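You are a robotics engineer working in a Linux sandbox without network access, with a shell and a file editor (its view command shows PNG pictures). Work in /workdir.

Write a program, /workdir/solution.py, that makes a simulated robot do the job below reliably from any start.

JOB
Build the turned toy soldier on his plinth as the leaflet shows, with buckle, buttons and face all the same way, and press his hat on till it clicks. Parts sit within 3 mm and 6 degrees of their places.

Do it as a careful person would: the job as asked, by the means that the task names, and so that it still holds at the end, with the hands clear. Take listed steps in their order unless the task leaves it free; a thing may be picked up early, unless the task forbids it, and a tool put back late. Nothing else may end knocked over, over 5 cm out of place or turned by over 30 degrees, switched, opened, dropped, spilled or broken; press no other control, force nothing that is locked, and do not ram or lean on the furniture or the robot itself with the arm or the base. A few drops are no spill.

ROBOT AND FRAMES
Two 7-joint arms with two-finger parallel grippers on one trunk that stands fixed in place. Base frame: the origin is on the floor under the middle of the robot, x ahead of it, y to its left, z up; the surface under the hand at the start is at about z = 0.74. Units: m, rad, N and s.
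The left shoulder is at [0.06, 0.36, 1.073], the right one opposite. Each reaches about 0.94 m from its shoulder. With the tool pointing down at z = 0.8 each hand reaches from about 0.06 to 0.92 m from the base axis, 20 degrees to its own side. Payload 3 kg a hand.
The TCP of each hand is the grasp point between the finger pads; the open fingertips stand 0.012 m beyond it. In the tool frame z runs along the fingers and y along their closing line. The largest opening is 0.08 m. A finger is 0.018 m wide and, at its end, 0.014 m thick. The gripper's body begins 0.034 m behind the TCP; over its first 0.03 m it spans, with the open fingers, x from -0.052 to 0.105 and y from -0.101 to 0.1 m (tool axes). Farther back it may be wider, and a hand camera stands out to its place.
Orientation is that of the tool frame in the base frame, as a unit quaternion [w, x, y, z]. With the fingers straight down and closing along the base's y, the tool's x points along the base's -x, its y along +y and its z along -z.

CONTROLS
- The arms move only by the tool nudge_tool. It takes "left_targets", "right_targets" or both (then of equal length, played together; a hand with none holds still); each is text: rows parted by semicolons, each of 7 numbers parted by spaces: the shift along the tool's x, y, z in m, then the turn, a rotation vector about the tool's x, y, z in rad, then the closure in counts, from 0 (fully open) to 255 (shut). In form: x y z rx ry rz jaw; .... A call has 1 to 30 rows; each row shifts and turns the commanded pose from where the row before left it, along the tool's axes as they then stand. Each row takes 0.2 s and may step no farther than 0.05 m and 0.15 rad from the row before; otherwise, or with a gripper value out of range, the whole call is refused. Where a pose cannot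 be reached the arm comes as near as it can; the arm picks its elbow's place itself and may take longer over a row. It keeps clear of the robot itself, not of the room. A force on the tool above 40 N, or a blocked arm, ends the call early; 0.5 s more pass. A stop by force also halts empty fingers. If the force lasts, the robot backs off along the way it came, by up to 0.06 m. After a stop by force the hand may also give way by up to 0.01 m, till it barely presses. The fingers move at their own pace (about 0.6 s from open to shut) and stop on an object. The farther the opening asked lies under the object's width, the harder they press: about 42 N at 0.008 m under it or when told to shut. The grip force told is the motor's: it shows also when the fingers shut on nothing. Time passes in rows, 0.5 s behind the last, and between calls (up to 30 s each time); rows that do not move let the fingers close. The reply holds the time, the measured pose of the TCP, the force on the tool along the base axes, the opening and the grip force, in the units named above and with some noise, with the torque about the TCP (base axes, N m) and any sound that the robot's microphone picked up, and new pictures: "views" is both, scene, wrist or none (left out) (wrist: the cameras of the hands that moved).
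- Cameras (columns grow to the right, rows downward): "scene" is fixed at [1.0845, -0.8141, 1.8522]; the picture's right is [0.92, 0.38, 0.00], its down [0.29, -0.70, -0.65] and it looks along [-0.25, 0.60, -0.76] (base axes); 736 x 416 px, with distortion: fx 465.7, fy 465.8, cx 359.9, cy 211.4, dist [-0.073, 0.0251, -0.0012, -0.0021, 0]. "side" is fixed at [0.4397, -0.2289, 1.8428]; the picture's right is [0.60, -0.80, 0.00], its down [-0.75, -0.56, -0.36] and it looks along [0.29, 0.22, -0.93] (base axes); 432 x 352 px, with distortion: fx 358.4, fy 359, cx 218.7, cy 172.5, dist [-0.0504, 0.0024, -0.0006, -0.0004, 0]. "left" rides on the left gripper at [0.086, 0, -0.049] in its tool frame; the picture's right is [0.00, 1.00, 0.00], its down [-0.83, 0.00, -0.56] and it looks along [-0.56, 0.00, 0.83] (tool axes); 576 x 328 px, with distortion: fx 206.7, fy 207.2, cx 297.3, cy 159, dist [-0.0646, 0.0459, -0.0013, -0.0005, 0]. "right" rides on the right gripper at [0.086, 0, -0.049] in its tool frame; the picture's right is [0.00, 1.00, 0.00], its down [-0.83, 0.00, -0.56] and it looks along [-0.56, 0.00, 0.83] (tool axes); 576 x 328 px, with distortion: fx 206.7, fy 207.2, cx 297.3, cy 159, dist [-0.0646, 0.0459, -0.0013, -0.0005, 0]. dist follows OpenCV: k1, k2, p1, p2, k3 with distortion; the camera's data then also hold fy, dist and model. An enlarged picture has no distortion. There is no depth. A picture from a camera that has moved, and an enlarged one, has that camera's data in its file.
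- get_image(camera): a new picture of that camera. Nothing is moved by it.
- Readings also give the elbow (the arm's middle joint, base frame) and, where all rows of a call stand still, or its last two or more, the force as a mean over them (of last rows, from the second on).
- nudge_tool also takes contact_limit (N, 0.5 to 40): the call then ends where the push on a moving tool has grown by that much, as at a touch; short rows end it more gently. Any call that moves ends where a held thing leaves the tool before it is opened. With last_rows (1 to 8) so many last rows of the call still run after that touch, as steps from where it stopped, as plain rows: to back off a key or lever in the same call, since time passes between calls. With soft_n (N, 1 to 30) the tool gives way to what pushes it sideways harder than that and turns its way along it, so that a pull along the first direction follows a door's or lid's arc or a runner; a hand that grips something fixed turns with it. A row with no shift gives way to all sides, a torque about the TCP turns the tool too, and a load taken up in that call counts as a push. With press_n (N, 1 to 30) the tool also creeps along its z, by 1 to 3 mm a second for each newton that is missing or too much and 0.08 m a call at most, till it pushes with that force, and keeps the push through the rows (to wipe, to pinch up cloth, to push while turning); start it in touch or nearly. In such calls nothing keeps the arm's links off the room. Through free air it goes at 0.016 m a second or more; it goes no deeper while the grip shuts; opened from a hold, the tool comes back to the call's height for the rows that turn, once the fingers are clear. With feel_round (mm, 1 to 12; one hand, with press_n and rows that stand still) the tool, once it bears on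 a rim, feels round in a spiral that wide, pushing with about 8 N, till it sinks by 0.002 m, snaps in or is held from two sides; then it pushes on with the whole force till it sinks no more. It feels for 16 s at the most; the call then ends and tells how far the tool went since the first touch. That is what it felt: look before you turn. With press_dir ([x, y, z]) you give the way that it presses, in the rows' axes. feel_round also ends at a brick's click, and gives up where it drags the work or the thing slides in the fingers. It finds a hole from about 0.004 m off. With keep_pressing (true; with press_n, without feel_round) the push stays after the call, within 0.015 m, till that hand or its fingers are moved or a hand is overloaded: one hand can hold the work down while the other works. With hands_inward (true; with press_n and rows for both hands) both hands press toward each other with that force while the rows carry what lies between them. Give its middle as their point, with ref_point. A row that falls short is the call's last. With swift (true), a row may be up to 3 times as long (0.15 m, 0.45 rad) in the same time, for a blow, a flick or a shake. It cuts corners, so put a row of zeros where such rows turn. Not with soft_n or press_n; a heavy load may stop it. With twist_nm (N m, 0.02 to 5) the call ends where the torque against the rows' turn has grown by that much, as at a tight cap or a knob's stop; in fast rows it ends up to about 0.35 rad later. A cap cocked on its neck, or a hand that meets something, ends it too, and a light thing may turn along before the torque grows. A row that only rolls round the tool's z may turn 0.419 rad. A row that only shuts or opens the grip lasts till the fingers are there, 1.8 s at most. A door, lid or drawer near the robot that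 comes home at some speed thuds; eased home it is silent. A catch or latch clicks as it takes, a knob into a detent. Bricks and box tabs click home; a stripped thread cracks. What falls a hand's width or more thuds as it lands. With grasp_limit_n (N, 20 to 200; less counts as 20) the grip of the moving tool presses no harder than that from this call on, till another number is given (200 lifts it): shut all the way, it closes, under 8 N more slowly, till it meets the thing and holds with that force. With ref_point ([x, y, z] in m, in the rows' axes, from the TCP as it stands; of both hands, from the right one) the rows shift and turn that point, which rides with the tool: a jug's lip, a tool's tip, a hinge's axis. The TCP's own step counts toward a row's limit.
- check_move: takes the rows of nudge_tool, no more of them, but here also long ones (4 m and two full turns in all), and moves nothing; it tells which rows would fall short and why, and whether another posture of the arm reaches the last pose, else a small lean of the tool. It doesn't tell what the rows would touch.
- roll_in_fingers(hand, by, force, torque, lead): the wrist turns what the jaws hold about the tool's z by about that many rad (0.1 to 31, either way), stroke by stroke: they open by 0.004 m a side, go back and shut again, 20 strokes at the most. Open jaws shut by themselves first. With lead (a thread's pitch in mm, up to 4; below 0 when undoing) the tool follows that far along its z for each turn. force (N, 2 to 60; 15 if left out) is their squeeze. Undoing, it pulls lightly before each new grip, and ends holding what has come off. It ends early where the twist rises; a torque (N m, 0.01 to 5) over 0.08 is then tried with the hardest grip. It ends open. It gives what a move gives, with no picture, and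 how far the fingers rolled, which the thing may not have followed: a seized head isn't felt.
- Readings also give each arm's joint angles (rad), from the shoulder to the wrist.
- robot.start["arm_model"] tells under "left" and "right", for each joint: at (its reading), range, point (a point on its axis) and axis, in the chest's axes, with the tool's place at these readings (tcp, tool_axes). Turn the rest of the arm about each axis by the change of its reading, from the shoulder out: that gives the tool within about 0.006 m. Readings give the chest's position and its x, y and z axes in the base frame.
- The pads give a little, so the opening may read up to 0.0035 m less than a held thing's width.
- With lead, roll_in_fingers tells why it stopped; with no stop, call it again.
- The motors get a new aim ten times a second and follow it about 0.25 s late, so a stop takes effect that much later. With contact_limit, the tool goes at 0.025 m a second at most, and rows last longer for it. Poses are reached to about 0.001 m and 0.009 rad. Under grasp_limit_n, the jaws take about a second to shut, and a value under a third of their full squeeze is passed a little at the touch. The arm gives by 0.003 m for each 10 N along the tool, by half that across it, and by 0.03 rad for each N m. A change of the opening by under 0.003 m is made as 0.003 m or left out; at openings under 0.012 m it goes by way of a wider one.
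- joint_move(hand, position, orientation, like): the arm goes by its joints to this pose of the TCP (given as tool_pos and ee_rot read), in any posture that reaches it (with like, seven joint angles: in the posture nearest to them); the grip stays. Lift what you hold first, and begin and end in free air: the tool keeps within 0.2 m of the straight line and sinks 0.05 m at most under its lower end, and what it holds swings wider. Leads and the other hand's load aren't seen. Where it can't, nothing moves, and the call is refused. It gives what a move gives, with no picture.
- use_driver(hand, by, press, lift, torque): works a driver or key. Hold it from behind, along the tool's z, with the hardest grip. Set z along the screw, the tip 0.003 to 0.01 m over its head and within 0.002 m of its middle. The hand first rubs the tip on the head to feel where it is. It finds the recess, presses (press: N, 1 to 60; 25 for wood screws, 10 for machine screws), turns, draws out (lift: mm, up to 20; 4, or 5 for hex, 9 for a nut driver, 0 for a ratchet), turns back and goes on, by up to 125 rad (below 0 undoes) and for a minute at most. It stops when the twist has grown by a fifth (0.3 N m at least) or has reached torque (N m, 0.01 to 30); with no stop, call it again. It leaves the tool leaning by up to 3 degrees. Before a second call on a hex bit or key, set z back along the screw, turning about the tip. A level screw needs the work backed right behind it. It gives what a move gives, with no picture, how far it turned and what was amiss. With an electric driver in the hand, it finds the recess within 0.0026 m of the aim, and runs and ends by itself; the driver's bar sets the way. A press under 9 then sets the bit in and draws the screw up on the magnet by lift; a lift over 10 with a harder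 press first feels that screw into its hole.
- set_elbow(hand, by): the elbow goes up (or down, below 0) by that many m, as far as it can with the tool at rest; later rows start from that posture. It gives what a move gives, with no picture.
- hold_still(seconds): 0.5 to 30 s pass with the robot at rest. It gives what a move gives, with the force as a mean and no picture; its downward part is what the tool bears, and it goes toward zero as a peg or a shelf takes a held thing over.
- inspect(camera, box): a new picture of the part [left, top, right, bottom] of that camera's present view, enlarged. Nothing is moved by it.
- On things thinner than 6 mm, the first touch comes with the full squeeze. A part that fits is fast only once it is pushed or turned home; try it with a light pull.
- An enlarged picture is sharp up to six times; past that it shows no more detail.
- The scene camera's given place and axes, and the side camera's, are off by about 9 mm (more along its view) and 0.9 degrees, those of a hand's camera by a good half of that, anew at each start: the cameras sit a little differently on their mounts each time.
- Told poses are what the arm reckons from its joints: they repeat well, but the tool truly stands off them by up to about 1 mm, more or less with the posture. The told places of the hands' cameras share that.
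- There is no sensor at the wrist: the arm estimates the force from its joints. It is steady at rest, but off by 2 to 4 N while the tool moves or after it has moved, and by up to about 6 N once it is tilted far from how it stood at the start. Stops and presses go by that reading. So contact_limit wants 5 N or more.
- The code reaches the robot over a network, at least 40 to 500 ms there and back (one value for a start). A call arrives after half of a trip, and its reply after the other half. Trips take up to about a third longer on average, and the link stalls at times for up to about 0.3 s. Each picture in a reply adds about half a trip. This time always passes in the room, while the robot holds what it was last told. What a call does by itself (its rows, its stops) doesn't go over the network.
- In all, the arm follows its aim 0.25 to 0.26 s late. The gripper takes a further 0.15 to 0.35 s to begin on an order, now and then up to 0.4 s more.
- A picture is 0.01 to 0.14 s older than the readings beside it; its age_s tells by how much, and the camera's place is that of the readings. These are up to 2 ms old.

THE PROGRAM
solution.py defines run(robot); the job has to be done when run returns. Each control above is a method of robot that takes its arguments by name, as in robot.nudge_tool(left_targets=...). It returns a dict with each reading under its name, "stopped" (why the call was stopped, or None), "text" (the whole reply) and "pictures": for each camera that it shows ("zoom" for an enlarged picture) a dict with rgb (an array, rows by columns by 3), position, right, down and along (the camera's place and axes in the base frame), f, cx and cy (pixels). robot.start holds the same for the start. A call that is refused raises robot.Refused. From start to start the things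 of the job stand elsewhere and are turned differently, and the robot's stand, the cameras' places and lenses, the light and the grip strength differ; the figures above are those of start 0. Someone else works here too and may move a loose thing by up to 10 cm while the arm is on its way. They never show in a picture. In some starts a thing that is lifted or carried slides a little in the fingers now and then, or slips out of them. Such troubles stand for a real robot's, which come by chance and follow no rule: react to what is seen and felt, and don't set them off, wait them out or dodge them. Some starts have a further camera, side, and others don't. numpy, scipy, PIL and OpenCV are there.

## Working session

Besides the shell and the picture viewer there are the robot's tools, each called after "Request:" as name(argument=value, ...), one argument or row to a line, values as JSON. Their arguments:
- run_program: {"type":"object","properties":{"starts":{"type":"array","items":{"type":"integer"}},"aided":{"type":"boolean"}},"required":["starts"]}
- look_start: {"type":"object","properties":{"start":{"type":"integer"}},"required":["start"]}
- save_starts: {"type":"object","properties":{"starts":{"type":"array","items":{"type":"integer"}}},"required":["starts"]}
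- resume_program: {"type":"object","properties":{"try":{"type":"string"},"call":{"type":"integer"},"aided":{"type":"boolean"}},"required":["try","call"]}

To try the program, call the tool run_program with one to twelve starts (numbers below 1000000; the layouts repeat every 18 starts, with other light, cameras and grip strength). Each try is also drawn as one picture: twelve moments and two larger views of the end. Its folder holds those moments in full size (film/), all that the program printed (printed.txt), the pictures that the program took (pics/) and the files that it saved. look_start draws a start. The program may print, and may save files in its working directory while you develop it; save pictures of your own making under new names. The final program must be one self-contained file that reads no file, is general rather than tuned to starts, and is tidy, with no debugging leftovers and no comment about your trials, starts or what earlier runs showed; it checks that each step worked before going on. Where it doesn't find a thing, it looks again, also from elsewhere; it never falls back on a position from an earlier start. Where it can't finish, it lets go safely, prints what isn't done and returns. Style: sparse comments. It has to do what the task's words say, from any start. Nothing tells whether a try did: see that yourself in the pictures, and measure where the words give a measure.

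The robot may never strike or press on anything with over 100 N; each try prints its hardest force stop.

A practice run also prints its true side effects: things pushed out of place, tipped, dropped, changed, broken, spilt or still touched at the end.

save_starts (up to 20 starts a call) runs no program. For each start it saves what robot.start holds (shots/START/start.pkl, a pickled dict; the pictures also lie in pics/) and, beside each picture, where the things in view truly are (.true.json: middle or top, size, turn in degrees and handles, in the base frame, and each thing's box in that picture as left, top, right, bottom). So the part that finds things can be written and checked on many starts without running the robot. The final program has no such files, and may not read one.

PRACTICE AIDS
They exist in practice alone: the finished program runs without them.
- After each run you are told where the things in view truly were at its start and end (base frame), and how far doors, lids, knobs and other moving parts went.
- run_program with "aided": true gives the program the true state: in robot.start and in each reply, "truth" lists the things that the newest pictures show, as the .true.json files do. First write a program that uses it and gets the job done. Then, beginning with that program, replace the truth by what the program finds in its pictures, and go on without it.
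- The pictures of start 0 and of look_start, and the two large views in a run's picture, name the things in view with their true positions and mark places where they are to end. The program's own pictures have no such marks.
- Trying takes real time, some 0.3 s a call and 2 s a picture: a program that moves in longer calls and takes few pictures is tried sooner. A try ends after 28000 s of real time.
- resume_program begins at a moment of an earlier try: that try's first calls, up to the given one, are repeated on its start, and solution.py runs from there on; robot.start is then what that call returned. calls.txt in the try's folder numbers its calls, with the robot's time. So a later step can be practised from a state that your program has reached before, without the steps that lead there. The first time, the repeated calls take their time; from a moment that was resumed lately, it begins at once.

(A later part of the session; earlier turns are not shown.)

```bash
cd /workdir && cat src/c_vision.py src/e2_find.py
```

```text
# ---------------------------------------------------------------- pictures

class View:
    """An undistorted picture, its camera's pose, and the things known to stand in the way."""

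    def __init__(self, rgb, f, centre, camera, blockers=(), wood=None, tool=None):
        self.rgb, self.f, self.centre, self.camera = rgb, f, np.array(centre), camera
        self.blockers, self.wood, self.tool = list(blockers), wood, tool
        self.smooth = cv2.GaussianBlur(rgb.astype(np.float32), (0, 0), 0.7)
        self.fields = {}

    def project(self, points):
        p = (points - self.camera[:3, 3]) @ self.camera[:3, :3]
        return self.centre + self.f * p[..., :2] / np.maximum(p[..., 2:], 1e-3)

    def scale(self, point):
        """Pixels for each metre at the point."""
        return self.f / max((point - self.camera[:3, 3]) @ self.camera[:3, 2], 0.02)

    def slopes(self, points, normal):
        """How fast each point's image moves along its normal as the point moves."""
        p = (points - self.camera[:3, 3]) @ self.camera[:3, :3]
        return self.f / p[:, 2:] * np.c_[normal, -(normal * p[:, :2]).sum(1) / p[:, 2]] @ self.camera[:3, :3].T

    def tints(self):
        r, g, b = np.moveaxis(np.log(cv2.GaussianBlur(self.smooth, (0, 0), 0.6) + 6), -1, 0)
        return np.dstack([b - r, r + b - 2 * g, (r + g + b) / 3])

    @cached_property
    def paints(self):
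        """For each paint and pixel: how likely that paint is, beside the likeliest."""
        tints = self.tints() - self.wood
        odds = np.array([(1 + (((tints - p[:3]) / p[3:]) ** 2).sum(2) / 8) ** -5 / p[3:].prod() ** 0.7 for p in PAINTS])
        return np.sqrt(odds / odds.max(0)).astype(np.float16)

    def edge_field(self, tolerance):
        """For eight directions: how clear an edge lies within so many pixels."""
        if tolerance not in self.fields:
            dx, dy = (cv2.Sobel(self.smooth, -1, k, 1 - k) / 8 for k in (1, 0))
            angles = np.arange(8) * np.pi / 8
            strength = np.array([contrast(dx * np.cos(a) + dy * np.sin(a), self.smooth) for a in angles], np.float32)
            clear = strength ** 2 / (1 + strength ** 2) * (strength > 0.9 * strength.max(0))
            disc = cv2.getStructuringElement(cv2.MORPH_ELLIPSE, (2 * tolerance + 1,) * 2)
            field = np.array([cv2.GaussianBlur(cv2.dilate(c, disc), (0, 0), 0.5 * tolerance) for c in clear])
            field[:, (0, -1)] = field[:, :, (0, -1)] = 0.3
            self.fields[tolerance] = field.astype(np.float16)
        return self.fields[tolerance]

    def inside(self, uv, margin=2):
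        h, w = self.rgb.shape[:2]
        return (uv[..., 0] > margin) & (uv[..., 0] < w - 1 - margin) & (uv[..., 1] > margin) & (uv[..., 1] < h - 1 - margin)


def contrast(change, colour):
    """A change of colour, measured by the faintest that counts as an edge."""
    grey = change.mean(-1)
    return np.sqrt(grey ** 2 + 2 * ((change - grey[..., None]) ** 2).sum(-1)) / (0.03 * colour.mean(-1) + 1.5)


def sample(image, uv):
    uv = uv.astype(np.float32)
    return cv2.remap(image, uv[..., 0], uv[..., 1], cv2.INTER_LINEAR, borderMode=cv2.BORDER_REPLICATE)


def hidden(points, eye, shape, T, margin):
    """Which points the shape at T hides from the eye."""
    back = inv(T)
    points, eye = apply(back, points), apply(back, eye)
    way = unit(eye - points)
    along = ((shape.middle - points) * way).sum(1)
    room = (shape.size + 0.002) ** 2 - ((shape.middle - points) ** 2).sum(1) + along ** 2
    half = np.sqrt(np.maximum(room, 0))
    t, end = np.maximum(along - half, 0.8 * MM), np.minimum(along + half, np.linalg.norm(eye - points, axis=1))
    live, out = np.flatnonzero((room > 0) & (t < end)), np.zeros(len(points), bool)
    for _ in range(40):
        if not len(live):
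            break
        d = shape.distance(points[live] + way[live] * t[live, None])
        out[live[d < margin]] = True
        t[live] += np.maximum(0.8 * d, 0.3 * MM + 0.08 * np.minimum(t[live], 0.015))
        live = live[(d >= margin) & (t[live] < end[live])]
    return out


def visible(view, shape, T, points, margin=0.6 * MM):
    world, eye = apply(T, points), view.camera[:3, 3]
    keep = np.flatnonzero(view.inside(view.project(world)))
    for other, at, gap in [(shape, T, -0.12 * MM)] + [(s, at, margin) for s, at in view.blockers]:
        keep = keep[~hidden(world[keep], eye, other, at, gap)]
    return keep


def outline(view, shape, T, count=400):
    """Points on the edges that the view should show: place, direction and weight."""
    e = shape.edges
    to_eye = unit(apply(inv(T), view.camera[:3, 3]) - (e[:, :3] + e[:, 3:6]) / 2)
    a, b = (e[:, 6:9] * to_eye).sum(1), (e[:, 9:12] * to_eye).sum(1)
    weight = np.where(a * b < 0, 1.0, e[:, 12] * (a > 0))
    k = np.flatnonzero(weight)
    length = np.linalg.norm(np.cross(e[k, 3:6] - e[k, :3], to_eye[k]), axis=1)
    total = np.cumsum(length)
    at = (np.arange(count) + 0.5) / count * total[-1]
    i = np.searchsorted(total, at)
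    k, s = k[i], ((total[i] - at) / length[i])[:, None]
    points = e[k, :3] * s + e[k, 3:6] * (1 - s)
    keep = visible(view, shape, T, points)
    return points[keep], unit(e[k, 3:6] - e[k, :3])[keep], weight[k][keep]


def across(view, T, points, ways):
    world = apply(T, points)
    uv = view.project(world)
    t = unit(view.project(world + 1e-4 * ways @ T[:3, :3].T) - uv)
    return uv, np.c_[-t[:, 1], t[:, 0]]


def find_edges(view, uv, normal, reach):
    """The offset along each normal to the likeliest edge, and how clear that edge is."""
    step = 0.5 if reach < 6 else 1.0
    s = np.arange(-np.ceil(reach / step) - 2, np.ceil(reach / step) + 3) * step
    line = uv[:, None] + s[None, :, None] * normal[:, None]
    side = normal[:, None, ::-1] * [1.2, -1.2]
    colour = (sample(view.smooth, line - side) + sample(view.smooth, line) + sample(view.smooth, line + side)) / 3
    change = (colour[:, 2:] - colour[:, :-2]) / (2 * step)
    g = contrast(change, np.zeros(3))
    mid, strength = g[:, 1:-1], contrast(change[:, 1:-1], colour[:, 2:-2])
    clear = strength ** 2 / (1 + strength ** 2)
    peak = (mid >= g[:, :-2]) & (mid > g[:, 2:])
    score = peak * clear * strength ** 0.25 * np.exp(-(s[2:-2] / reach) ** 2)
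    rows, k = np.arange(len(uv)), score.argmax(1)
    lo, top, hi = g[rows, k], g[rows, k + 1], g[rows, k + 2]
    offset = s[k + 2] + step * np.clip((lo - hi) / (2 * np.minimum(lo - 2 * top + hi, -1e-6)), -1, 1)
    return offset, clear[rows, k] * peak[rows, k]


def pick_out(layers, layer, uv):
    u, v = np.moveaxis(np.round(uv).astype(int), -1, 0)
    return layers[layer, v.clip(0, layers.shape[1] - 1), u.clip(0, layers.shape[2] - 1)]


def edge_match(shapes, T, views, shifts, tolerance, count=90):
    """How well the outline agrees with the pictures' edges after each of the shifts."""
    found, wanted = np.zeros(len(shifts)), 1e-9
    for shape, view in zip(shapes, views):
        points, ways, weight = outline(view, shape, T, count)
        if len(points):
            normal = across(view, T, points, ways)[1]
            layer = np.round(np.arctan2(normal[:, 1], normal[:, 0]) * 8 / np.pi).astype(int) % 8
            field = view.edge_field(max(1, round(tolerance * view.scale(apply(T, shape.middle)))))
            found += pick_out(field, layer, view.project(apply(T, points) + shifts[:, None])) @ weight
            wanted += weight.sum()
    return found / wanted


def paint_match(shape, T, views, shifts=np.zeros((1, 3)), count=70):
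    """How well the paints agree with the pictures' colours; small patches count for more than their size."""
    found, wanted = np.zeros(len(shifts)), 1e-9
    spots, paint = shape.spots, shape.spots[:, 7].astype(int)
    for view in views:
        facing = (spots[:, 3:6] * unit(apply(inv(T), view.camera[:3, 3]) - spots[:, :3])).sum(1)
        area = spots[:, 6] * facing * (facing > 0.25)
        total = np.cumsum(area / (np.bincount(paint, area)[paint] + 2e-5) ** 0.4)
        k = np.searchsorted(total, (np.arange(count) + 0.5) / count * total[-1])
        k = k[visible(view, shape, T, spots[k, :3])]
        found += pick_out(view.paints, paint[k], view.project(apply(T, spots[k, :3]) + shifts[:, None])).sum(1, float)
        wanted += len(k)
    return found / wanted


def lattice(extent, step):
    axes = [np.arange(-(n := int(e / s + 0.5)), n + 1) * s for e, s in zip(extent, np.broadcast_to(step, 3))]
    return np.stack(np.meshgrid(*axes), -1).reshape(-1, 3)


def fit(shapes, T, views, doubt, reaches, slack=0.2 * MM, axes=np.eye(3), expected=None):
    """Lays the outline on the edges in the views. Gives the pose and the share of the outline found.

    The doubt is that of the expected place and turn along the axes; each view may be off by the slack."""
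    expected, middle = T if expected is None else expected, shapes[0].middle
    frame = np.kron(np.eye(2), axes)
    firmness = frame @ np.diag(np.asarray(doubt, float) ** -2) @ frame.T
    nudges, share = np.zeros((len(views), 3)), 0.0
    for reach in reaches:
        seen, found, wanted = [], 0.0, 1e-9
        for k, (shape, view) in enumerate(zip(shapes, views)):
            at, scale = shifted(T, nudges[k]), view.scale(apply(T, middle))
            points, ways, weight = outline(view, shape, at, 300 if len(shape.edges) < 3000 else 800)
            if len(points) > 10:
                uv, normal = across(view, at, points, ways)
                offset, clear = find_edges(view, uv, normal, max(reach * scale, 1.5))
                noise = np.hypot(0.4, 0.05 * MM * scale)
                seen.append((k, points, uv + offset[:, None] * normal, normal, 0.15 * weight * clear / noise ** 2,
                             max(reach * scale / 3, noise)))
                found += (weight * clear) @ (abs(offset) < max(1.0, 0.2 * MM * scale))
                wanted += weight.sum()
        share = found / wanted
        for _ in range(4):
            pivot = apply(T, middle)
            H = np.eye(6 + nudges.size) / slack ** 2
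            H[:6, :6] = firmness
            b = H @ np.r_[apply(expected, middle) - pivot, rotvec(expected[:3, :3] @ T[:3, :3].T), -nudges.ravel()]
            for k, points, target, normal, weight, spread_px in seen:
                world = apply(T, points)
                miss = ((target - views[k].project(world + nudges[k])) * normal).sum(1)
                g = views[k].slopes(world, normal)
                J, w = np.c_[g, np.cross(world - pivot, g), g], weight / (1 + (miss / spread_px) ** 2) ** 2
                rows = np.r_[:6, 6 + 3 * k:9 + 3 * k]
                H[np.ix_(rows, rows)] += J.T @ (J * w[:, None])
                b[rows] += J.T @ (w * miss)
            x = np.linalg.solve(H, b)
            T = pose(pivot + x[:3], rot(x[3:6])) @ pose(-pivot) @ T
            nudges += x[6:].reshape(-1, 3)
    return T, share


class FingerLines:
    middle, size = np.zeros(3), 0.0

    def __init__(self, width):
        ends = np.concatenate([(FINGER_EDGES + np.tile([0, width / 2, 0], 2)) * np.tile([1, s, 1], 2) for s in SIDES])
        self.edges = np.c_[ends, np.tile([*-MOUNT[:3, 2], *-MOUNT[:3, 2], 1], (len(ends), 1))]

    def distance(self, points):
        return np.ones(len(points))


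def true_mount(views, widths):
    """Where the camera truly sits on the hand, from views of the fingers at several openings."""
    views = [View(v.rgb, v.f, v.centre, np.eye(4)) for v in views]
    lines, told = [FingerLines(w) for w in widths], inv(MOUNT)
    shifts = lattice((0.015, 0.015, 0.028), (0.0013, 0.0013, 0.002))
    T = shifted(told, shifts[edge_match(lines, told, views, shifts, 0.8 * MM).argmax()])
    T, share = fit(lines, T, views, [0.02] * 3 + [0.015] * 3, np.array([2, 1.5, 1, 0.6, 0.4, 0.3, 0.3]) * MM, 0.02 * MM)
    return inv(T), share
# ---------------------------------------------------------------- finding things

def table_tint(view):
    tints = view.tints()
    uv = view.project(lattice((0.2, 0.5, 0), 0.005) + (0.73, 0, TABLE))
    tints = sample(tints, uv[view.inside(uv)][None])[0]
    return np.median(tints[tints[:, 0] < np.percentile(tints[:, 0], 30) + 0.15], axis=0)


def chart(views, paint, points):
    """How likely the paint is at each of a grid of points."""
    total, count = np.zeros(points.shape[:2]), np.zeros(points.shape[:2])
    for view in views:
        uv = view.project(points)
        shown = view.inside(uv)
        total += shown * pick_out(view.paints, paint, uv)
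        count += shown
    return total / np.maximum(count, 1)


def plan_grid(z, step, x=(0.5, 1.02), y=(-0.72, 0.8)):
    X, Y = np.meshgrid(np.arange(*x, step), np.arange(*y, step), indexing="ij")
    return np.dstack([X, Y, np.full(X.shape, z)])


def find_top(views):
    """The outline of the table's top, which ends at a wall on the left."""
    grid = plan_grid(TABLE, 0.004, (0.44, 1.04), (-0.9, 0.9))
    wood = (chart(views, WOOD, grid) + chart(views, MAT, grid) > 0.6).astype(np.uint8)
    wood = cv2.morphologyEx(cv2.morphologyEx(wood, cv2.MORPH_CLOSE, np.ones((3, 3))), cv2.MORPH_OPEN, np.ones((7, 7)))
    patches = cv2.findContours(wood, cv2.RETR_EXTERNAL, cv2.CHAIN_APPROX_SIMPLE)[0]
    j, i = cv2.convexHull(max(patches, key=cv2.contourArea))[:, 0].T
    return grid[i, j, :2]


def within(corners, points):
    """How far inside the convex outline the points lie."""
    sides = unit(np.roll(corners, -1, 0) - corners) @ [[0, 1], [-1, 0]]
    sides *= np.sign(((corners.mean(0) - corners) * sides).sum(1))[:, None]
    return (points[..., :2] @ sides.T - (corners * sides).sum(1)).min(-1)


def find_leaflet(views):
    shape, best = SHAPES["leaflet"], (0, None)
    shifts = lattice((0.06, 0.35, 0), (0.004, 0.006, 1))
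    for yaw in np.arange(-12, 13, 3) * DEG:
        T = pose((0.94, 0, TABLE), rot_z(yaw))
        score = edge_match([shape] * len(views), T, views, shifts, 4 * MM) * paint_match(shape, T, views, shifts)
        best = max(best, (score.max(), shifted(T, shifts[score.argmax()])), key=lambda b: b[0])
    T, share = fit([shape] * len(views), best[1], views, [0.01, 0.01, 0.001, 0.003, 0.003, 0.05], np.array([8, 5, 3, 2]) * MM)
    return Thing("leaflet", T, share, berth=0.012)


def find_boards(views):
    grid = plan_grid(TABLE + 0.009, 0.002)
    mat = cv2.morphologyEx((chart(views, MAT, grid) > 0.5).astype(np.uint8), cv2.MORPH_OPEN, np.ones((5, 5)))
    boards = []
    for contour in sorted(cv2.findContours(mat, cv2.RETR_EXTERNAL, cv2.CHAIN_APPROX_SIMPLE)[0], key=cv2.contourArea)[::-1]:
        (j, i), sides, angle = cv2.minAreaRect(contour)
        if not 0.2 < min(sides) * 0.002 <= max(sides) * 0.002 < 0.33:
            continue
        tries = []
        for kind, quarter in [("body board", 0), ("body board", 1)] + [("head board", k) for k in range(4)]:
            shapes = [SHAPES[kind]] * len(views)
            T = pose((*grid[int(i), int(j), :2], TABLE), rot_z(quarter * np.pi / 2 - angle * DEG))
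            shifts = lattice((0.016, 0.016, 0), 0.002)
            T = shifted(T, shifts[edge_match(shapes, T, views, shifts, 2.5 * MM).argmax()])
            T, share = fit(shapes, T, views, [0.01, 0.01, 0.0005, 0.001, 0.001, 0.05], np.array([5, 3, 2, 1.5]) * MM)
            tries.append(Thing(kind, T, share * paint_match(SHAPES[kind], T, views, count=200)[0], berth=0.0))
        boards.append(max(tries, key=lambda t: t.score))
    return boards


def ground_points(view, uv, z):
    rays = np.c_[(uv - view.centre) / view.f, np.ones(len(uv))] @ view.camera[:3, :3].T
    return view.camera[:3, 3] + rays * ((z - view.camera[2, 3]) / np.minimum(rays[:, 2], -0.05))[:, None]


def clues(views, paint, room, spacing):
    """Places on the table, a little apart, where the views show a patch of the paint that nothing known explains."""
    places = []
    for view in views:
        size = max(3, int(0.005 * view.scale(ground_points(view, view.centre[None], TABLE)[0])))
        patch = cv2.blur((view.paints[paint] > 0.9).astype(np.float32), (size, size)) > 0.85
        depth = cv2.distanceTransform(patch.astype(np.uint8), cv2.DIST_L2, 3)[::size // 2 + 1, ::size // 2 + 1]
        uv = np.argwhere(depth)[:, ::-1] * (size // 2 + 1.0)
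        points = ground_points(view, uv, TABLE - 0.01)
        keep = np.flatnonzero(within(room.top, points) > 0.008)
        for shape, T in view.blockers + [(t.shape, t.T) for t in room.things if t.kind not in FLAT]:
            keep = keep[~hidden(points[keep], view.camera[:3, 3], shape, T, 4 * MM)]
        places.append(np.c_[ground_points(view, uv[keep], TABLE + 0.02), depth[depth > 0][keep] / size])
    places, chosen = np.concatenate(places), []
    while len(places):
        chosen.append(places[places[:, 3].argmax(), :3])
        places = places[np.linalg.norm(places[:, :3] - chosen[-1], axis=1) > spacing]
    return chosen


def views_of(point, radius, views, most=3):
    """The views that show the ball round the point best."""
    probes = point + radius * np.array([(0, 0, 0), (1, 0, 0), (-1, 0, 0), (0, 1, 0), (0, -1, 0), (0, 0, 1)])
    worth = []
    for view in views:
        shown = view.inside(view.project(probes))
        for shape, T in view.blockers if shown.any() else ():
            shown &= ~hidden(probes, view.camera[:3, 3], shape, T, 0.0)
        worth.append((shown.mean() > 0.6) * shown.mean() ** 2 * view.scale(point))
    return [views[k] for k in np.argsort(worth)[::-1][:most] if worth[k] > 0.4 * max(worth)]


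def rest_turns(kind, tilts):
    for tilt in tilts:
        if tilt % 180 or kind == "yoke":
            yaws = np.arange(0, 180 if kind in ("leg", "yoke") and tilt <= 90 else 360, 15)
        else:
            yaws = [0]
        yield from (rot_z(yaw * DEG) @ rot_x(tilt * DEG) for yaw in yaws)


def resting(shape, R, place, height=TABLE):
    return pose((*(place - R @ shape.middle)[:2], height - (shape.edges[:, :3] @ R[2]).min()), R)


def likeness(shape, T, views, tolerance, shifts=np.zeros((1, 3)), count=200):
    return edge_match([shape] * len(views), T, views, shifts, tolerance, count) * paint_match(shape, T, views, shifts, count)


def best_spin(kind, T, views, tolerance):
    """The part turned about its own axis to where it looks as in the pictures."""
    if not KINDS[kind].fold or kind == "yoke":
        return T
    turns = [T @ pose(R=rot_z(a * DEG)) for a in np.arange(0, 360 / KINDS[kind].fold, 10)]
    return max(turns, key=lambda t: likeness(SHAPES[kind], t, views, tolerance)[0])


def stands_out(kind, T, views):
    """The share of the part's surroundings in the views that has not its own paint."""
    same = []
    for view in views:
        uv = view.project(apply(T, SHAPES[kind].edges[:, :3]))
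        hull = cv2.convexHull(uv.astype(np.float32))[:, 0]
        hull = np.r_[hull, hull[:1]]
        way = np.r_[0, np.cumsum(np.linalg.norm(np.diff(hull, axis=0), axis=1))]
        ring = np.c_[[np.interp(np.linspace(0, way[-1], 40), way, c) for c in hull.T]].T
        ring += unit(ring - ring.mean(0)) * 0.004 * view.scale(T[:3, 3])
        same.extend(pick_out(view.paints, KINDS[kind].paint, ring[view.inside(ring)]) > 0.9)
    return 1 - np.mean(same) if same else 0.0


def search(kind, place, views, tilts):
    """The part of that kind that agrees best with the views, near the place."""
    shape, tries = SHAPES[kind], []
    reach = 0.012 + 0.4 * shape.size
    shifts = np.concatenate([lattice((reach, reach, 0), 0.0025) + z * UP for z in (0, 0.009, 0.017)[:2 + (kind == "brim")]])
    for R in rest_turns(kind, tilts):
        T = resting(shape, R, place)
        score = paint_match(shape, T, views, shifts, 50)
        likely = shifts[score > max(0.4, 0.7 * score.max())]
        if len(likely):
            score = score[score > max(0.4, 0.7 * score.max())] * edge_match([shape] * len(views), T, views, likely, 2 * MM)
            tries.append((score.max(), shifted(T, likely[score.argmax()])))
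    tries.sort(key=lambda t: -t[0])
    unlike = [t for t in tries if angle_between(t[1][:3, 2], tries[0][1][:3, 2]) > 0.8]
    found = [Thing(kind, None, 0.0)]
    for score, T in tries[:1] + unlike[:1]:
        if score > max(0.2, 0.6 * tries[0][0]):
            shapes, doubt = [shape] * len(views), [0.01, 0.01, 0.003, 0.1, 0.1, 0.2]
            T = fit(shapes, T, views, doubt, np.array([4, 2.5]) * MM, 1 * MM)[0]
            T = best_spin(kind, T, views, 1.2 * MM)
            T, share = fit(shapes, T, views, doubt, np.array([2.5, 1.5, 1]) * MM, 1 * MM)
            found.append(Thing(kind, T, share * paint_match(shape, T, views, count=200)[0] * stands_out(kind, T, views) ** 2))
    return max(found, key=lambda thing: thing.score)


def pin_down(thing, views):
    """The pose of a loose part from close views, whichever way it lies."""
    kind = KINDS[thing.kind]
    tilts = kind.tilts + ((11, 22) if kind.bands[0][2] > 30 else ()) + (kind.fallen if thing.T[2, 2] < 0.8 else ())
    found = search(thing.kind, thing.middle, views, tilts)
    tries = [Thing(thing.kind, None, 0.0)]
    for T in [thing.T] + [found.T] * (found.T is not None):
        shapes, doubt = [thing.shape] * len(views), [0.01, 0.01, 0.003, 0.1, 0.1, 0.1]
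        T = fit(shapes, T, views, doubt, np.array([3, 2, 1.2]) * MM, 0.3 * MM)[0]
        T = best_spin(thing.kind, T, views, 0.6 * MM)
        T, share = fit(shapes, T, views, doubt, np.array([1.5, 1, 0.6, 0.4]) * MM, 0.3 * MM)
        tries.append(Thing(thing.kind, T, share * paint_match(thing.shape, T, views, count=200)[0]))
    return max(tries, key=lambda t: t.score)


def still_there(thing, views):
    near = views_of(thing.middle, 0.012, views)
    return bool(near) and likeness(thing.shape, thing.T, near, 1.5 * MM, lattice((0.003, 0.003, 0.003), 0.0015)).max() > 0.35


def overlap(a, b):
    depth = min(u.shape.distance(apply(inv(u.T) @ v.T, v.shape.spots[::7, :3] * 0.8 + 0.2 * v.shape.middle)).min()
                for u, v in ((a, b), (b, a)))
    return depth < -2 * MM or np.linalg.norm((a.middle - b.middle)[:2]) < 0.01


def find_parts(views, room, wanted, fallen=False):
    """Adds to the room the wanted parts that the views show, the large ones first."""
    for group in LOOKALIKES:
        seen = []
        for kind in set(group) & set(wanted):
            for place in clues(views, KINDS[kind].paint, room, max(0.022, SHAPES[kind].size)):
                near = views_of(place, 0.012, views)
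                if near:
                    seen.append(search(kind, place, near, KINDS[kind].tilts + fallen * KINDS[kind].fallen))
        for thing in sorted(seen, key=lambda t: -t.score):
            if thing.score > 0.22 and thing.kind in wanted and not any(overlap(thing, t) for t in room.things if t.kind in KINDS):
                wanted.remove(thing.kind)
                room.things.append(thing)
```

```bash
cd /workdir && cat dbg.py lv.py
```

```text
# ================= development only
import pickle, time, traceback
np.set_printoptions(precision=1, suppress=True, linewidth=200)
ALL = []; LOG = []; VIEWS = []; NOTE = open('log.txt', 'w'); CLOCK = [0.0]
def say(*a):
    print(f'{CLOCK[0]:6.1f}', *a, file=NOTE, flush=True)
def _wrap(owner, name, after=None, before=None):
    f = getattr(owner, name) if isinstance(owner, type) else owner[name]
    def g(*a, **k):
        if before: before(*a, **k)
        r = f(*a, **k)
        if after: after(r, *a, **k)
        return r
    setattr(owner, name, g) if isinstance(owner, type) else owner.__setitem__(name, g)
def _blk(v):
    out = []
    for sh, T in v.blockers:
        n = [k for k, s in SHAPES.items() if s is sh] or (['rack'] if sh is RACK else [round(2e3 * (abs(sh.solids[0].frame[1, 3]) - 0.007))])
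        out.append((n[0], T))
    return out
def _pic(v, h, *a, **k):
    v.n = len(VIEWS); ALL[:] = ALL[-6:] + [v]; VIEWS.append(dict(jpg=cv2.imencode('.png', v.rgb)[1], f=v.f, c=v.centre, camera=v.camera, tool=v.tool, wood=v.wood, blk=_blk(v), h=h.name, q=h.q, t=CLOCK[0]))
_wrap(Hand, 'picture', _pic)
def _note(h, reply):
    CLOCK[0] = reply['clock']; r = reply['stopped']
    if r: say('  STOP', h.name, r[:90])
    for line in reply['text'].splitlines():
        if any(w in line.lower() for w in ('click', 'thud', 'sound', 'heard', 'short')) and CLOCK[0] > 0: say('  TEXT', line[:200])
_wrap(Hand, 'note', before=_note)
def _delta(T, T0, axes=np.eye(3)): return f'd {axes.T @ (T[:3,3]-T0[:3,3])*1e3} r {axes.T @ rotvec(T[:3,:3]@T0[:3,:3].T)/DEG}'
def _meas(r, th, views, doubt, slack=0, axes=np.eye(3), *a):
    ns = [getattr(v, 'n', None) or [u.n for u in ALL if u.rgb is v.rgb][0] for v in views]
    LOG.append(('measure', th.kind if th.kind in KINDS else th.shape.spec, ns, th.T, r[0], r[1]))
    m = pose(th.shape.middle)
    say('  measure', len(LOG) - 1, th.kind, ns, f'{r[1]:.2f}', _delta(r[0] @ m, (th.T if th.kind in KINDS else np.eye(4)) @ m, axes))
_wrap(globals(), 'measure', _meas)
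def _pin(r, th, views):
    LOG.append(('pin', th.kind, [v.n for v in views], th.T, r.T, r.score))
    say('  pin', len(LOG) - 1, th.kind, [v.n for v in views], f'{r.score:.2f}', *((r.middle * 1e3, f'tilt {angle_between(r.T[:3,2],UP)/DEG:.1f} yaw {heading(r.T[:3,0])/DEG:.1f}') if r.T is not None else ()))
_wrap(globals(), 'pin_down', _pin)
def _glide(r, h, *goals, **k):
    if 'contact_limit' in k or 'press_n' in k :
        say('  glide', k or '', 'tcp', h.tcp[:3, 3] * 1e3, 'miss', _delta(h.tcp, goals[-1]), 'F', h.force, f'w {h.width*1e3:.1f}')
_wrap(Hand, 'glide', _glide)
def _home(r, h, goal, point=np.zeros(3)): say('  homed', (apply(h.tcp, point) - apply(goal, point)) * 1e3, 'F', h.force)
_wrap(Hand, 'home_in', _home)
def _plan(r, h, th, *a):
    say('PLAN', h.name, th.kind, None if r is None else f'cost {r.cost:.2f} rough {r.rough} w {r.grips.width*1e3:.0f} open {r.opening*1e3:.0f} toolz {(th.T@r.take)[:3,2].round(2).tolist()} -> {(r.end@r.grip)[:3,2].round(2).tolist()} end {r.end[:3,3]*1e3}')
_wrap(globals(), 'plan_step', _plan); _wrap(globals(), 'plan_shift', _plan)
for _n in [n for n in vars(Job) if not n.startswith('_') and n not in ('use', 'built', 'loose', 'seat', 'shift_stack', 'stack', 'nearest_hand', 'builder', 'over_seat', 'close_in', 'lift', 'keep_to', 'locate_stack', 'check_hold', 'height', 'lower')]:
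    _wrap(Job, _n, before=lambda *a, _n=_n, **k: say(_n, *[x.kind for x in a if hasattr(x, 'kind')]))
def _stock(r, job, *a):
    say('  wall', job.room.wall, *[f'\n      {t.kind} {t.score:.2f} {t.middle*1e3} tilt {angle_between(t.T[:3,2],UP)/DEG:.0f}' for t in job.room.things if not t.built or t.kind == 'plinth'])
_wrap(Job, 'take_stock', _stock)
JOB = []
def _asm(r, a, things, shown): a.spec = [(t.kind, t.T.copy(), t in shown) for t in things]
_wrap(Assembly, '__init__', _asm)
_wrap(globals(), 'seat_error', lambda r, th, seat: say(f'  seat error {th.kind} {r[0]*1e3:.1f} {r[1]*1e3:.1f} {r[2]/DEG:.1f}') if r[0] < .02 else 0)
_wrap(globals(), 'plan_onward', lambda r, h, *a: say('ONWARD', r and (r.cost, r.end[:3, 3] * 1e3)))
def _open(r, h, w, **k): say(f'  open {w*1e3:.0f} -> {h.width*1e3:.1f}') if w < .079 else 0
_wrap(Hand, 'open_to', _open)
_wrap(Job, '__init__', lambda r, j, robot: JOB.append(j))
def _trouble(self, *a):
    say('TROUBLE', *a); Exception.__init__(self, *a)
Trouble.__init__ = _trouble
_run = run
def run(robot):
    t0 = time.time(); c0 = time.process_time()
    try:
        _run(robot)
    except Exception:
        say(traceback.format_exc()); print(traceback.format_exc()[-300:])
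    finally:
        print(f'done {JOB[0].done} clock {CLOCK[0]:.0f} real {time.time()-t0:.0f} cpu {time.process_time()-c0:.0f} views {len(VIEWS)}')
        pickle.dump(dict(log=LOG, views=VIEWS, things=[(t.kind, t.T, t.built, t.berth) for t in JOB[0].room.things], mounts=[h.mount for h in JOB[0].hands]), open('dbg.pkl', 'wb'))
from dev import *
def load(run):
    d=pickle.load(open(glob.glob(f'/workdir/runs/{run}*/dbg.pkl')[0],'rb')); return d
def view(d,n):
    r=d['views'][n]
    blk=[((RACK if k=='rack' else SHAPES[k] if isinstance(k,str) else fingers_shape(k)),T) for k,T in r['blk']]
    v=View(cv2.imdecode(r['jpg'],1),r['f'],r['c'],r['camera'],blk,r['wood'],r['tool']); v.n=n; v.h=r['h']; v.q=r['q']; return v
def asm(spec):
    th=[Thing(k,T) for k,T,s in spec]; return Assembly(th,[t for t,(k,T,s) in zip(th,spec) if s])
if __name__=='__main__':
    d=load(sys.argv[1]); ims=[]
    for a in sys.argv[2:]:
        if a[0]=='v': ims.append(overlay(view(d,int(a[1:])),[])); continue
        typ,kind,ns,T0,T,sc=d['log'][int(a)]
        for n in ns[-int(os.environ.get('N',3)):]:
            im=overlay(view(d,n),[(SHAPES[kind] if isinstance(kind,str) else asm(kind),T)] if T is not None else [],n=int(os.environ.get('P',150))); cv2.putText(im,f'{a} v{n} {sc:.2f}',(5,20),0,.6,(255,255,255),2); ims.append(im)
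    mont(ims,'v/o.png',int(os.environ.get('C',3)),float(os.environ.get('S',.75)))
```

```bash
cd /workdir && awk '$1+0>1270 || p{p=1; print}' runs/017_start1/log.txt | cut -c1-220 | head -90
```

```text
1270.7 let_go
1272.1   open 49 -> 49.1
1275.3 check_seat hat hat
1279.9   measure 255 soldier [158] 0.56 d [ 0.3  0.2 -0.1] r [ 0.   0.  -1.3]
1279.9   measure 256 hat [158] 0.88 d [ 0.8 -0.2 -0.8] r [ 0.  -0.1  2.2]
1279.9   seat error hat 0.3 0.2 0.1
1279.9 do_step plume
1279.9 study plume
1284.0   pin 257 plume [159] 0.52 [ 818.9 -467.1  759.8] tilt 0.3 yaw 2.4
1291.7   pin 258 plume [159, 160] 0.56 [ 819.  -466.8  760.1] tilt 0.1 yaw 2.9
1291.7 PLAN right plume cost 0.14 rough False w 16 open 23 toolz [0.0, 0.0, -1.0] -> [-0.0, -0.0, -1.0] end [745.7 -24.4 962.9]
1291.7 grasp plume
1295.0   open 23 -> 22.4
1297.3   measure 259 plume [161] 0.68 d [0.1 0.1 0.5] r [-0.2  0.1  0. ]
1297.3   measure 260 plume [161] 0.68 d [-0. -0.  0.] r [-0.  0.  0.]
1302.4   homed [ 0.3  0.3 -0.3] F [0.6 0.3 1.8]
1304.2   glide {'step': 0.003, 'contact_limit': 7} tcp [ 819.7 -466.9  774.7] miss d [ 0.9 -0.1 -0. ] r [ 0.2 -0.1 -0.3] F [1.6 1.7 1.1] w 22.4
1306.1   glide {'step': 0.0012, 'contact_limit': 7} tcp [ 819.1 -466.8  768.2] miss d [ 0.9 -0.2  0.3] r [ 0.2 -0.1 -0.3] F [ 1.2 -0.3  0.8] w 22.4
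1307.4   measure 261 plume [161, 162] 0.68 d [-0.  -0.1  0. ] r [-0.1  0.  -0. ]
1307.4   measure 262 plume [162] 0.67 d [-0.1 -0.2  0. ] r [-0. -0. -0.]
1309.2   open 0 -> 14.6
1312.3 start_on plume
1313.6   measure 263 plume [163] 0.36 d [ 0.4 -0.2  0.6] r [ 0. -0. -0.]
1313.6   measure 264 plume [163] 0.40 d [-0.1 -0.2  0.5] r [ 0.4  0.7 -0. ]
1313.6   measure 265 plume [163] 0.40 d [ 1.  -0.4 -0.7] r [ 0.3 -8.2  0. ]
1313.6   measure 266 plume [163] 0.44 d [-1.1 -0.3  0.6] r [0.3 1.1 0. ]
1313.6   measure 267 plume [163] 0.36 d [-0.8 -0.2  1.1] r [ 0.4 -2.1 -0.1]
1313.6   measure 268 plume [163] 0.41 d [ 0.2 -0.4 -0.2] r [0.2 3.5 0. ]
1313.6   measure 269 plume [163] 0.25 d [-0.6  0.   0.3] r [ 0.4 -3.9 -0.1]
1313.6   measure 270 plume [163] 0.32 d [ 1.2 -0.2 -0.7] r [0.1 4.2 0. ]
1313.6 ONWARD (np.float64(0.09346480772725951), array([745.7, -24.4, 962.9]))
1317.9 locate_guide plume
1324.8   measure 271 soldier [164, 165] 0.68 d [-0.1 -0.2 -0.7] r [ 0.   0.1 -0.7]
1324.8   measure 272 soldier [164, 165] 0.88 d [0. 0. 0.] r [ 0.1 -0.  -0.7]
1329.2   measure 273 plume [166] 0.40 d [-0.1  0.   0.1] r [ 0.1 -0.2  0. ]
1332.7   homed [0.1 0.4 0.3] F [1.8 0.7 1.1]
1335.4   STOP right stopped in row 9 (right hand): the force on the tool changed by as much as was asked; the 
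1335.4   glide {'step': 0.001, 'contact_limit': 6} tcp [ 745.8  -24.5 1001. ] miss d [0.  0.5 4.7] r [ 0.3 -0.1 -0.2] F [ 2.3 -0.5  1.9] w 14.6
1337.3   STOP right stopped in row 6 (right hand): the force on the tool changed by as much as was asked; the 
1337.3   glide {'step': 0.001, 'contact_limit': 6} tcp [ 746.3  -24.3 1001. ] miss d [0.5 0.2 5.1] r [0. 0. 0.] F [ 2.2 -0.7  3.2] w 14.6
1339.4   STOP right stopped in row 6 (right hand): the force on the tool changed by as much as was asked; the 
1339.4   glide {'step': 0.001, 'contact_limit': 6} tcp [ 746.5  -24.4 1000.9] miss d [ 0.2 -0.1  5. ] r [0. 0. 0.] F [2.4 0.7 3. ] w 14.6
1342.1 locate_guide plume
1349.1   measure 274 soldier [167, 168] 0.70 d [0.  0.  0.2] r [0.1 0.1 1. ]
1349.1   measure 275 soldier [167, 168] 0.88 d [ 0.   0.  -0.1] r [ 0.  -0.  -0.4]
1353.9   measure 276 plume [169] 0.40 d [ 0.  -0.  -0.1] r [0. 0. 0.]
1355.4   homed [0.1 0.  0.3] F [2.3 0.9 1.3]
1358.1   STOP right stopped in row 9 (right hand): the force on the tool changed by as much as was asked; the 
1358.1   glide {'step': 0.001, 'contact_limit': 6} tcp [ 745.7  -24.4 1000.6] miss d [0.  0.5 5. ] r [ 0.1 -0.2 -0.1] F [1.8 0.9 1.6] w 14.6
1360.2   STOP right stopped in row 5 (right hand): the force on the tool changed by as much as was asked; the 
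1360.2   glide {'step': 0.001, 'contact_limit': 6} tcp [ 745.7  -24.3 1000.5] miss d [0.  0.1 4.6] r [0. 0. 0.] F [ 2.4 -0.4  1.5] w 14.6
1362.0   glide {'step': 0.001, 'contact_limit': 6} tcp [ 746.   -24.1 1000.3] miss d [0.3 0.2 4.4] r [ 0.  -0.2 -0.1] F [ 2.2 -0.6  6.7] w 14.6
1362.0 push_home plume
1363.8   glide {'step': 0.002, 'contact_limit': 8} tcp [744.9 -24.7 989. ] miss d [-0.8 -0.4  1.3] r [-0.2  0.1 -0. ] F [ 2.9 -1.   3.9] w 14.3
1363.8 let_go
1365.2   TEXT heard: thud, thud
1365.2   open 23 -> 23.2
1368.4 check_seat plume plume
1373.0   measure 277 soldier [170] 0.77 d [-0.4 -0.1  0.1] r [-0. -0. -0.]
1373.0   measure 278 plume [170] 0.07 d [-0.   0.  -0.5] r [-0.   0.1  0. ]
1373.0   seat error plume 1.0 1.5 0.1
1380.3   measure 279 soldier [170, 171] 0.70 d [-0.  -0.1  0.1] r [-0.  -0.  -0.2]
1380.3   measure 280 plume [170, 171] 0.14 d [-0.6  0.7  1.2] r [ 0.1 -0.3 -1. ]
1380.3   seat error plume 6.0 16.9 0.3
1380.3 do_step plume
1380.3 TROUBLE no plume is to be seen
1380.3 regain
1380.3 free_hands
1383.2 scan
1407.2 find_plinth
1407.2 take_stock
1407.2   wall 0.6280000000000013 
      leaflet 0.65 [1014.8  -31.1  864.1] tilt 1 
      head board 0.59 [ 739.9 -309.8  758.3] tilt 0 
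      body board 0.55 [722.6 260.6 744. ] tilt 0 
      plinth 1.00 [745.1 -25.  787.3] tilt 0 
      plume 0.39 [913.3 159.6 746.1] tilt 80
1407.2 do_step plume
1407.2 study plume
1418.6   pin 281 plume [184] 0.65 [911.1 160.3 747. ] tilt 78.4 yaw 16.6
1427.5   pin 282 plume [184, 185] 0.69 [911.1 160.4 747.2] tilt 79.0 yaw 18.4
1427.5 PLAN left plume None
1427.5 PLAN right plume None
1427.5 shift plume
1427.5 PLAN left plume None
1427.5 TROUBLE no way to take the plume
1427.5 regain
1427.5 free_hands
1432.5 scan
1459.2 find_plinth
```

```bash
cd /workdir && n=$(grep -n "do_step plume" runs/017_start3/log.txt | head -1 | cut -d: -f1); tail -n +$n runs/017_start3/log.txt | cut -c1-220 | head -50; grep -m1 -A22 "  wall" runs/017_start3/log.txt
```

```text
1040.5 do_step plume
1040.5 study plume
1045.4   pin 243 plume [148] 0.74 [ 795.7 -316.2  756.1] tilt 88.6 yaw 132.3
1052.8   pin 244 plume [148, 149] 0.72 [ 795.8 -316.   756.3] tilt 86.8 yaw 133.0
1052.8 PLAN right plume cost 1.16 rough False w 16 open 23 toolz [0.09, -0.02, -1.0] -> [-0.16, 0.99, 0.0] end [729.  -19.6 962.5]
1052.8 grasp plume
1057.0   open 23 -> 22.9
1059.3   measure 245 plume [150] 0.86 d [ 0.   0.4 -0.4] r [ 0.1 -0.1 -0. ]
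1059.3   measure 246 plume [150] 0.86 d [ 0.   0.  -0.1] r [ 0. -0.  0.]
1063.2   homed [0.2 0.1 1.9] F [-3.7 -0.4 11.7]
1064.2   STOP right stopped in row 2 (right hand): the force on the tool changed by as much as was asked; the 
1064.2   glide {'step': 0.003, 'contact_limit': 7} tcp [ 796.9 -311.8  787.1] miss d [-0.6  0.6 22. ] r [-0.1 -0.3  0.2] F [-1.3 -0.9  1.5] w 22.9
1064.2 TROUBLE stopped in row 2 (right hand): the force on the tool changed by as much as was asked; the commanded pose now lies on the row's line, as far along as the tool got
1064.2 regain
1064.2 free_hands
1067.2 scan
1089.8 find_plinth
1089.8 take_stock
1089.8   wall 0.6280000000000013 
      leaflet 0.66 [1027.7   -7.   864.2] tilt 1 
      head board 0.61 [ 740.5 -310.   758.1] tilt 0 
      body board 0.56 [731.2 295.  744. ] tilt 0 
      plinth 1.00 [729.  -19.3 787.2] tilt 0 
      plume 0.72 [ 795.9 -315.6  756. ] tilt 87
1089.8 do_step plume
1089.8 study plume
1100.6   pin 247 plume [163] 0.73 [ 796.3 -316.   755.9] tilt 86.4 yaw 132.9
1107.2   pin 248 plume [163, 164] 0.54 [ 795.8 -316.2  756.5] tilt 86.9 yaw 132.8
1107.2 PLAN right plume cost 1.19 rough False w 16 open 23 toolz [-0.05, 0.13, -0.99] -> [-0.16, 0.99, 0.0] end [729.  -19.6 962.5]
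1107.2 grasp plume
1111.1   open 23 -> 22.9
1115.1   measure 249 plume [165] 0.83 d [ 0.3  0.3 -0.3] r [ 0.2 -0.2 -0. ]
1115.1   measure 250 plume [165] 0.83 d [ 0.   0.  -0.1] r [ 0. -0. -0.]
1119.0   homed [ 0.4 -0.9  4. ] F [-11.4  -4.6  21.4]
1120.1   STOP right stopped in row 3 (right hand): the force on the tool changed by as much as was asked; the 
1120.1   glide {'step': 0.003, 'contact_limit': 7} tcp [ 802.1 -316.7  790.3] miss d [ 2.8 -5.  30.7] r [-0.6 -0.7 -0.4] F [-2.5 -1.1  3.2] w 22.9
1120.1 TROUBLE stopped in row 3 (right hand): the force on the tool changed by as much as was asked; the commanded pose now lies on the row's line, as far along as the tool got
1120.1 regain
1120.1 free_hands
1123.1 scan
1141.3 find_plinth
1141.3 take_stock
1141.3   wall 0.6280000000000013 
      leaflet 0.66 [1027.7   -7.   864.2] tilt 1 
      head board 0.61 [ 740.5 -310.   758.1] tilt 0 
      body board 0.56 [731.2 295.  744. ] tilt 0 
      plinth 1.00 [729.  -19.3 787.2] tilt 0 
      plume 0.54 [ 796.1 -315.9  756.1] tilt 87
1141.3 do_step plume
1141.3 study plume
  43.9   wall 0.6280000000000013 
      leaflet 0.66 [1027.7   -7.   864.2] tilt 1 
      head board 0.61 [ 740.5 -310.   758.1] tilt 0 
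      body board 0.56 [731.2 295.  744. ] tilt 0 
      plinth 1.00 [733.  -20.5 786.9] tilt 0 
      skirt 0.81 [593.2  98.5 758.1] tilt 0 
      chest 0.80 [792.1 161.9 773.3] tilt 1 
      yoke 0.89 [800.1 331.9 760.8] tilt 1 
      hat 0.78 [ 846.4 -427.8  763.2] tilt 1 
      belt 0.85 [744.3 395.6 753.9] tilt 1 
      brim 0.79 [ 669.7 -396.9  746.2] tilt 5 
      head 0.74 [ 573.3 -363.9  765. ] tilt 5 
      arm 0.68 [ 904.9 -196.   748.5] tilt 85 
      arm 0.44 [ 869.6 -294.   757.7] tilt 86 
      boot 0.71 [590.7 389.6 751.2] tilt 90 
      boot 0.59 [607.2 309.3 754.7] tilt 2 
      leg 0.82 [865.3 417.8 750.9] tilt 91 
      plume 0.74 [ 790.1 -322.1  768.8] tilt 1 
      leg 0.70 [846.2 257.8 766.4] tilt 0
  43.9 do_step boot
  43.9 study boot
  77.5   pin 0 boot [22] 0.49 [605.7 310.1 762.3] tilt 0.2 yaw 17.9
  84.2   pin 1 boot [22, 23] 0.59 [605.8 310.1 762.4] tilt 0.1 yaw 14.4
```

```bash
cd /workdir && ls runs/017_start3 | head; grep -n "plume\|thud\|STOP" runs/017_start3/log.txt | head -20 | cut -c1-200; python3 lv.py 017_start3 v148 v149 v150 v163 v164 v165
```

```text
calls.txt
dbg.pkl
film
film.png
log.txt
pics
printed.txt
solution.py
28:      plume 0.74 [ 790.1 -322.1  768.8] tilt 1 
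530:1032.1   STOP right stopped in row 15 (right hand): the force on the tool changed by as much as was asked; the
539:1040.5 do_step plume
540:1040.5 study plume
541:1045.4   pin 243 plume [148] 0.74 [ 795.7 -316.2  756.1] tilt 88.6 yaw 132.3
542:1052.8   pin 244 plume [148, 149] 0.72 [ 795.8 -316.   756.3] tilt 86.8 yaw 133.0
543:1052.8 PLAN right plume cost 1.16 rough False w 16 open 23 toolz [0.09, -0.02, -1.0] -> [-0.16, 0.99, 0.0] end [729.  -19.6 962.5]
544:1052.8 grasp plume
546:1059.3   measure 245 plume [150] 0.86 d [ 0.   0.4 -0.4] r [ 0.1 -0.1 -0. ]
547:1059.3   measure 246 plume [150] 0.86 d [ 0.   0.  -0.1] r [ 0. -0.  0.]
549:1064.2   STOP right stopped in row 2 (right hand): the force on the tool changed by as much as was asked; the 
562:      plume 0.72 [ 795.9 -315.6  756. ] tilt 87
563:1089.8 do_step plume
564:1089.8 study plume
565:1100.6   pin 247 plume [163] 0.73 [ 796.3 -316.   755.9] tilt 86.4 yaw 132.9
566:1107.2   pin 248 plume [163, 164] 0.54 [ 795.8 -316.2  756.5] tilt 86.9 yaw 132.8
567:1107.2 PLAN right plume cost 1.19 rough False w 16 open 23 toolz [-0.05, 0.13, -0.99] -> [-0.16, 0.99, 0.0] end [729.  -19.6 962.5]
568:1107.2 grasp plume
570:1115.1   measure 249 plume [165] 0.83 d [ 0.3  0.3 -0.3] r [ 0.2 -0.2 -0. ]
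571:1115.1   measure 250 plume [165] 0.83 d [ 0.   0.  -0.1] r [ 0. -0. -0.]
```

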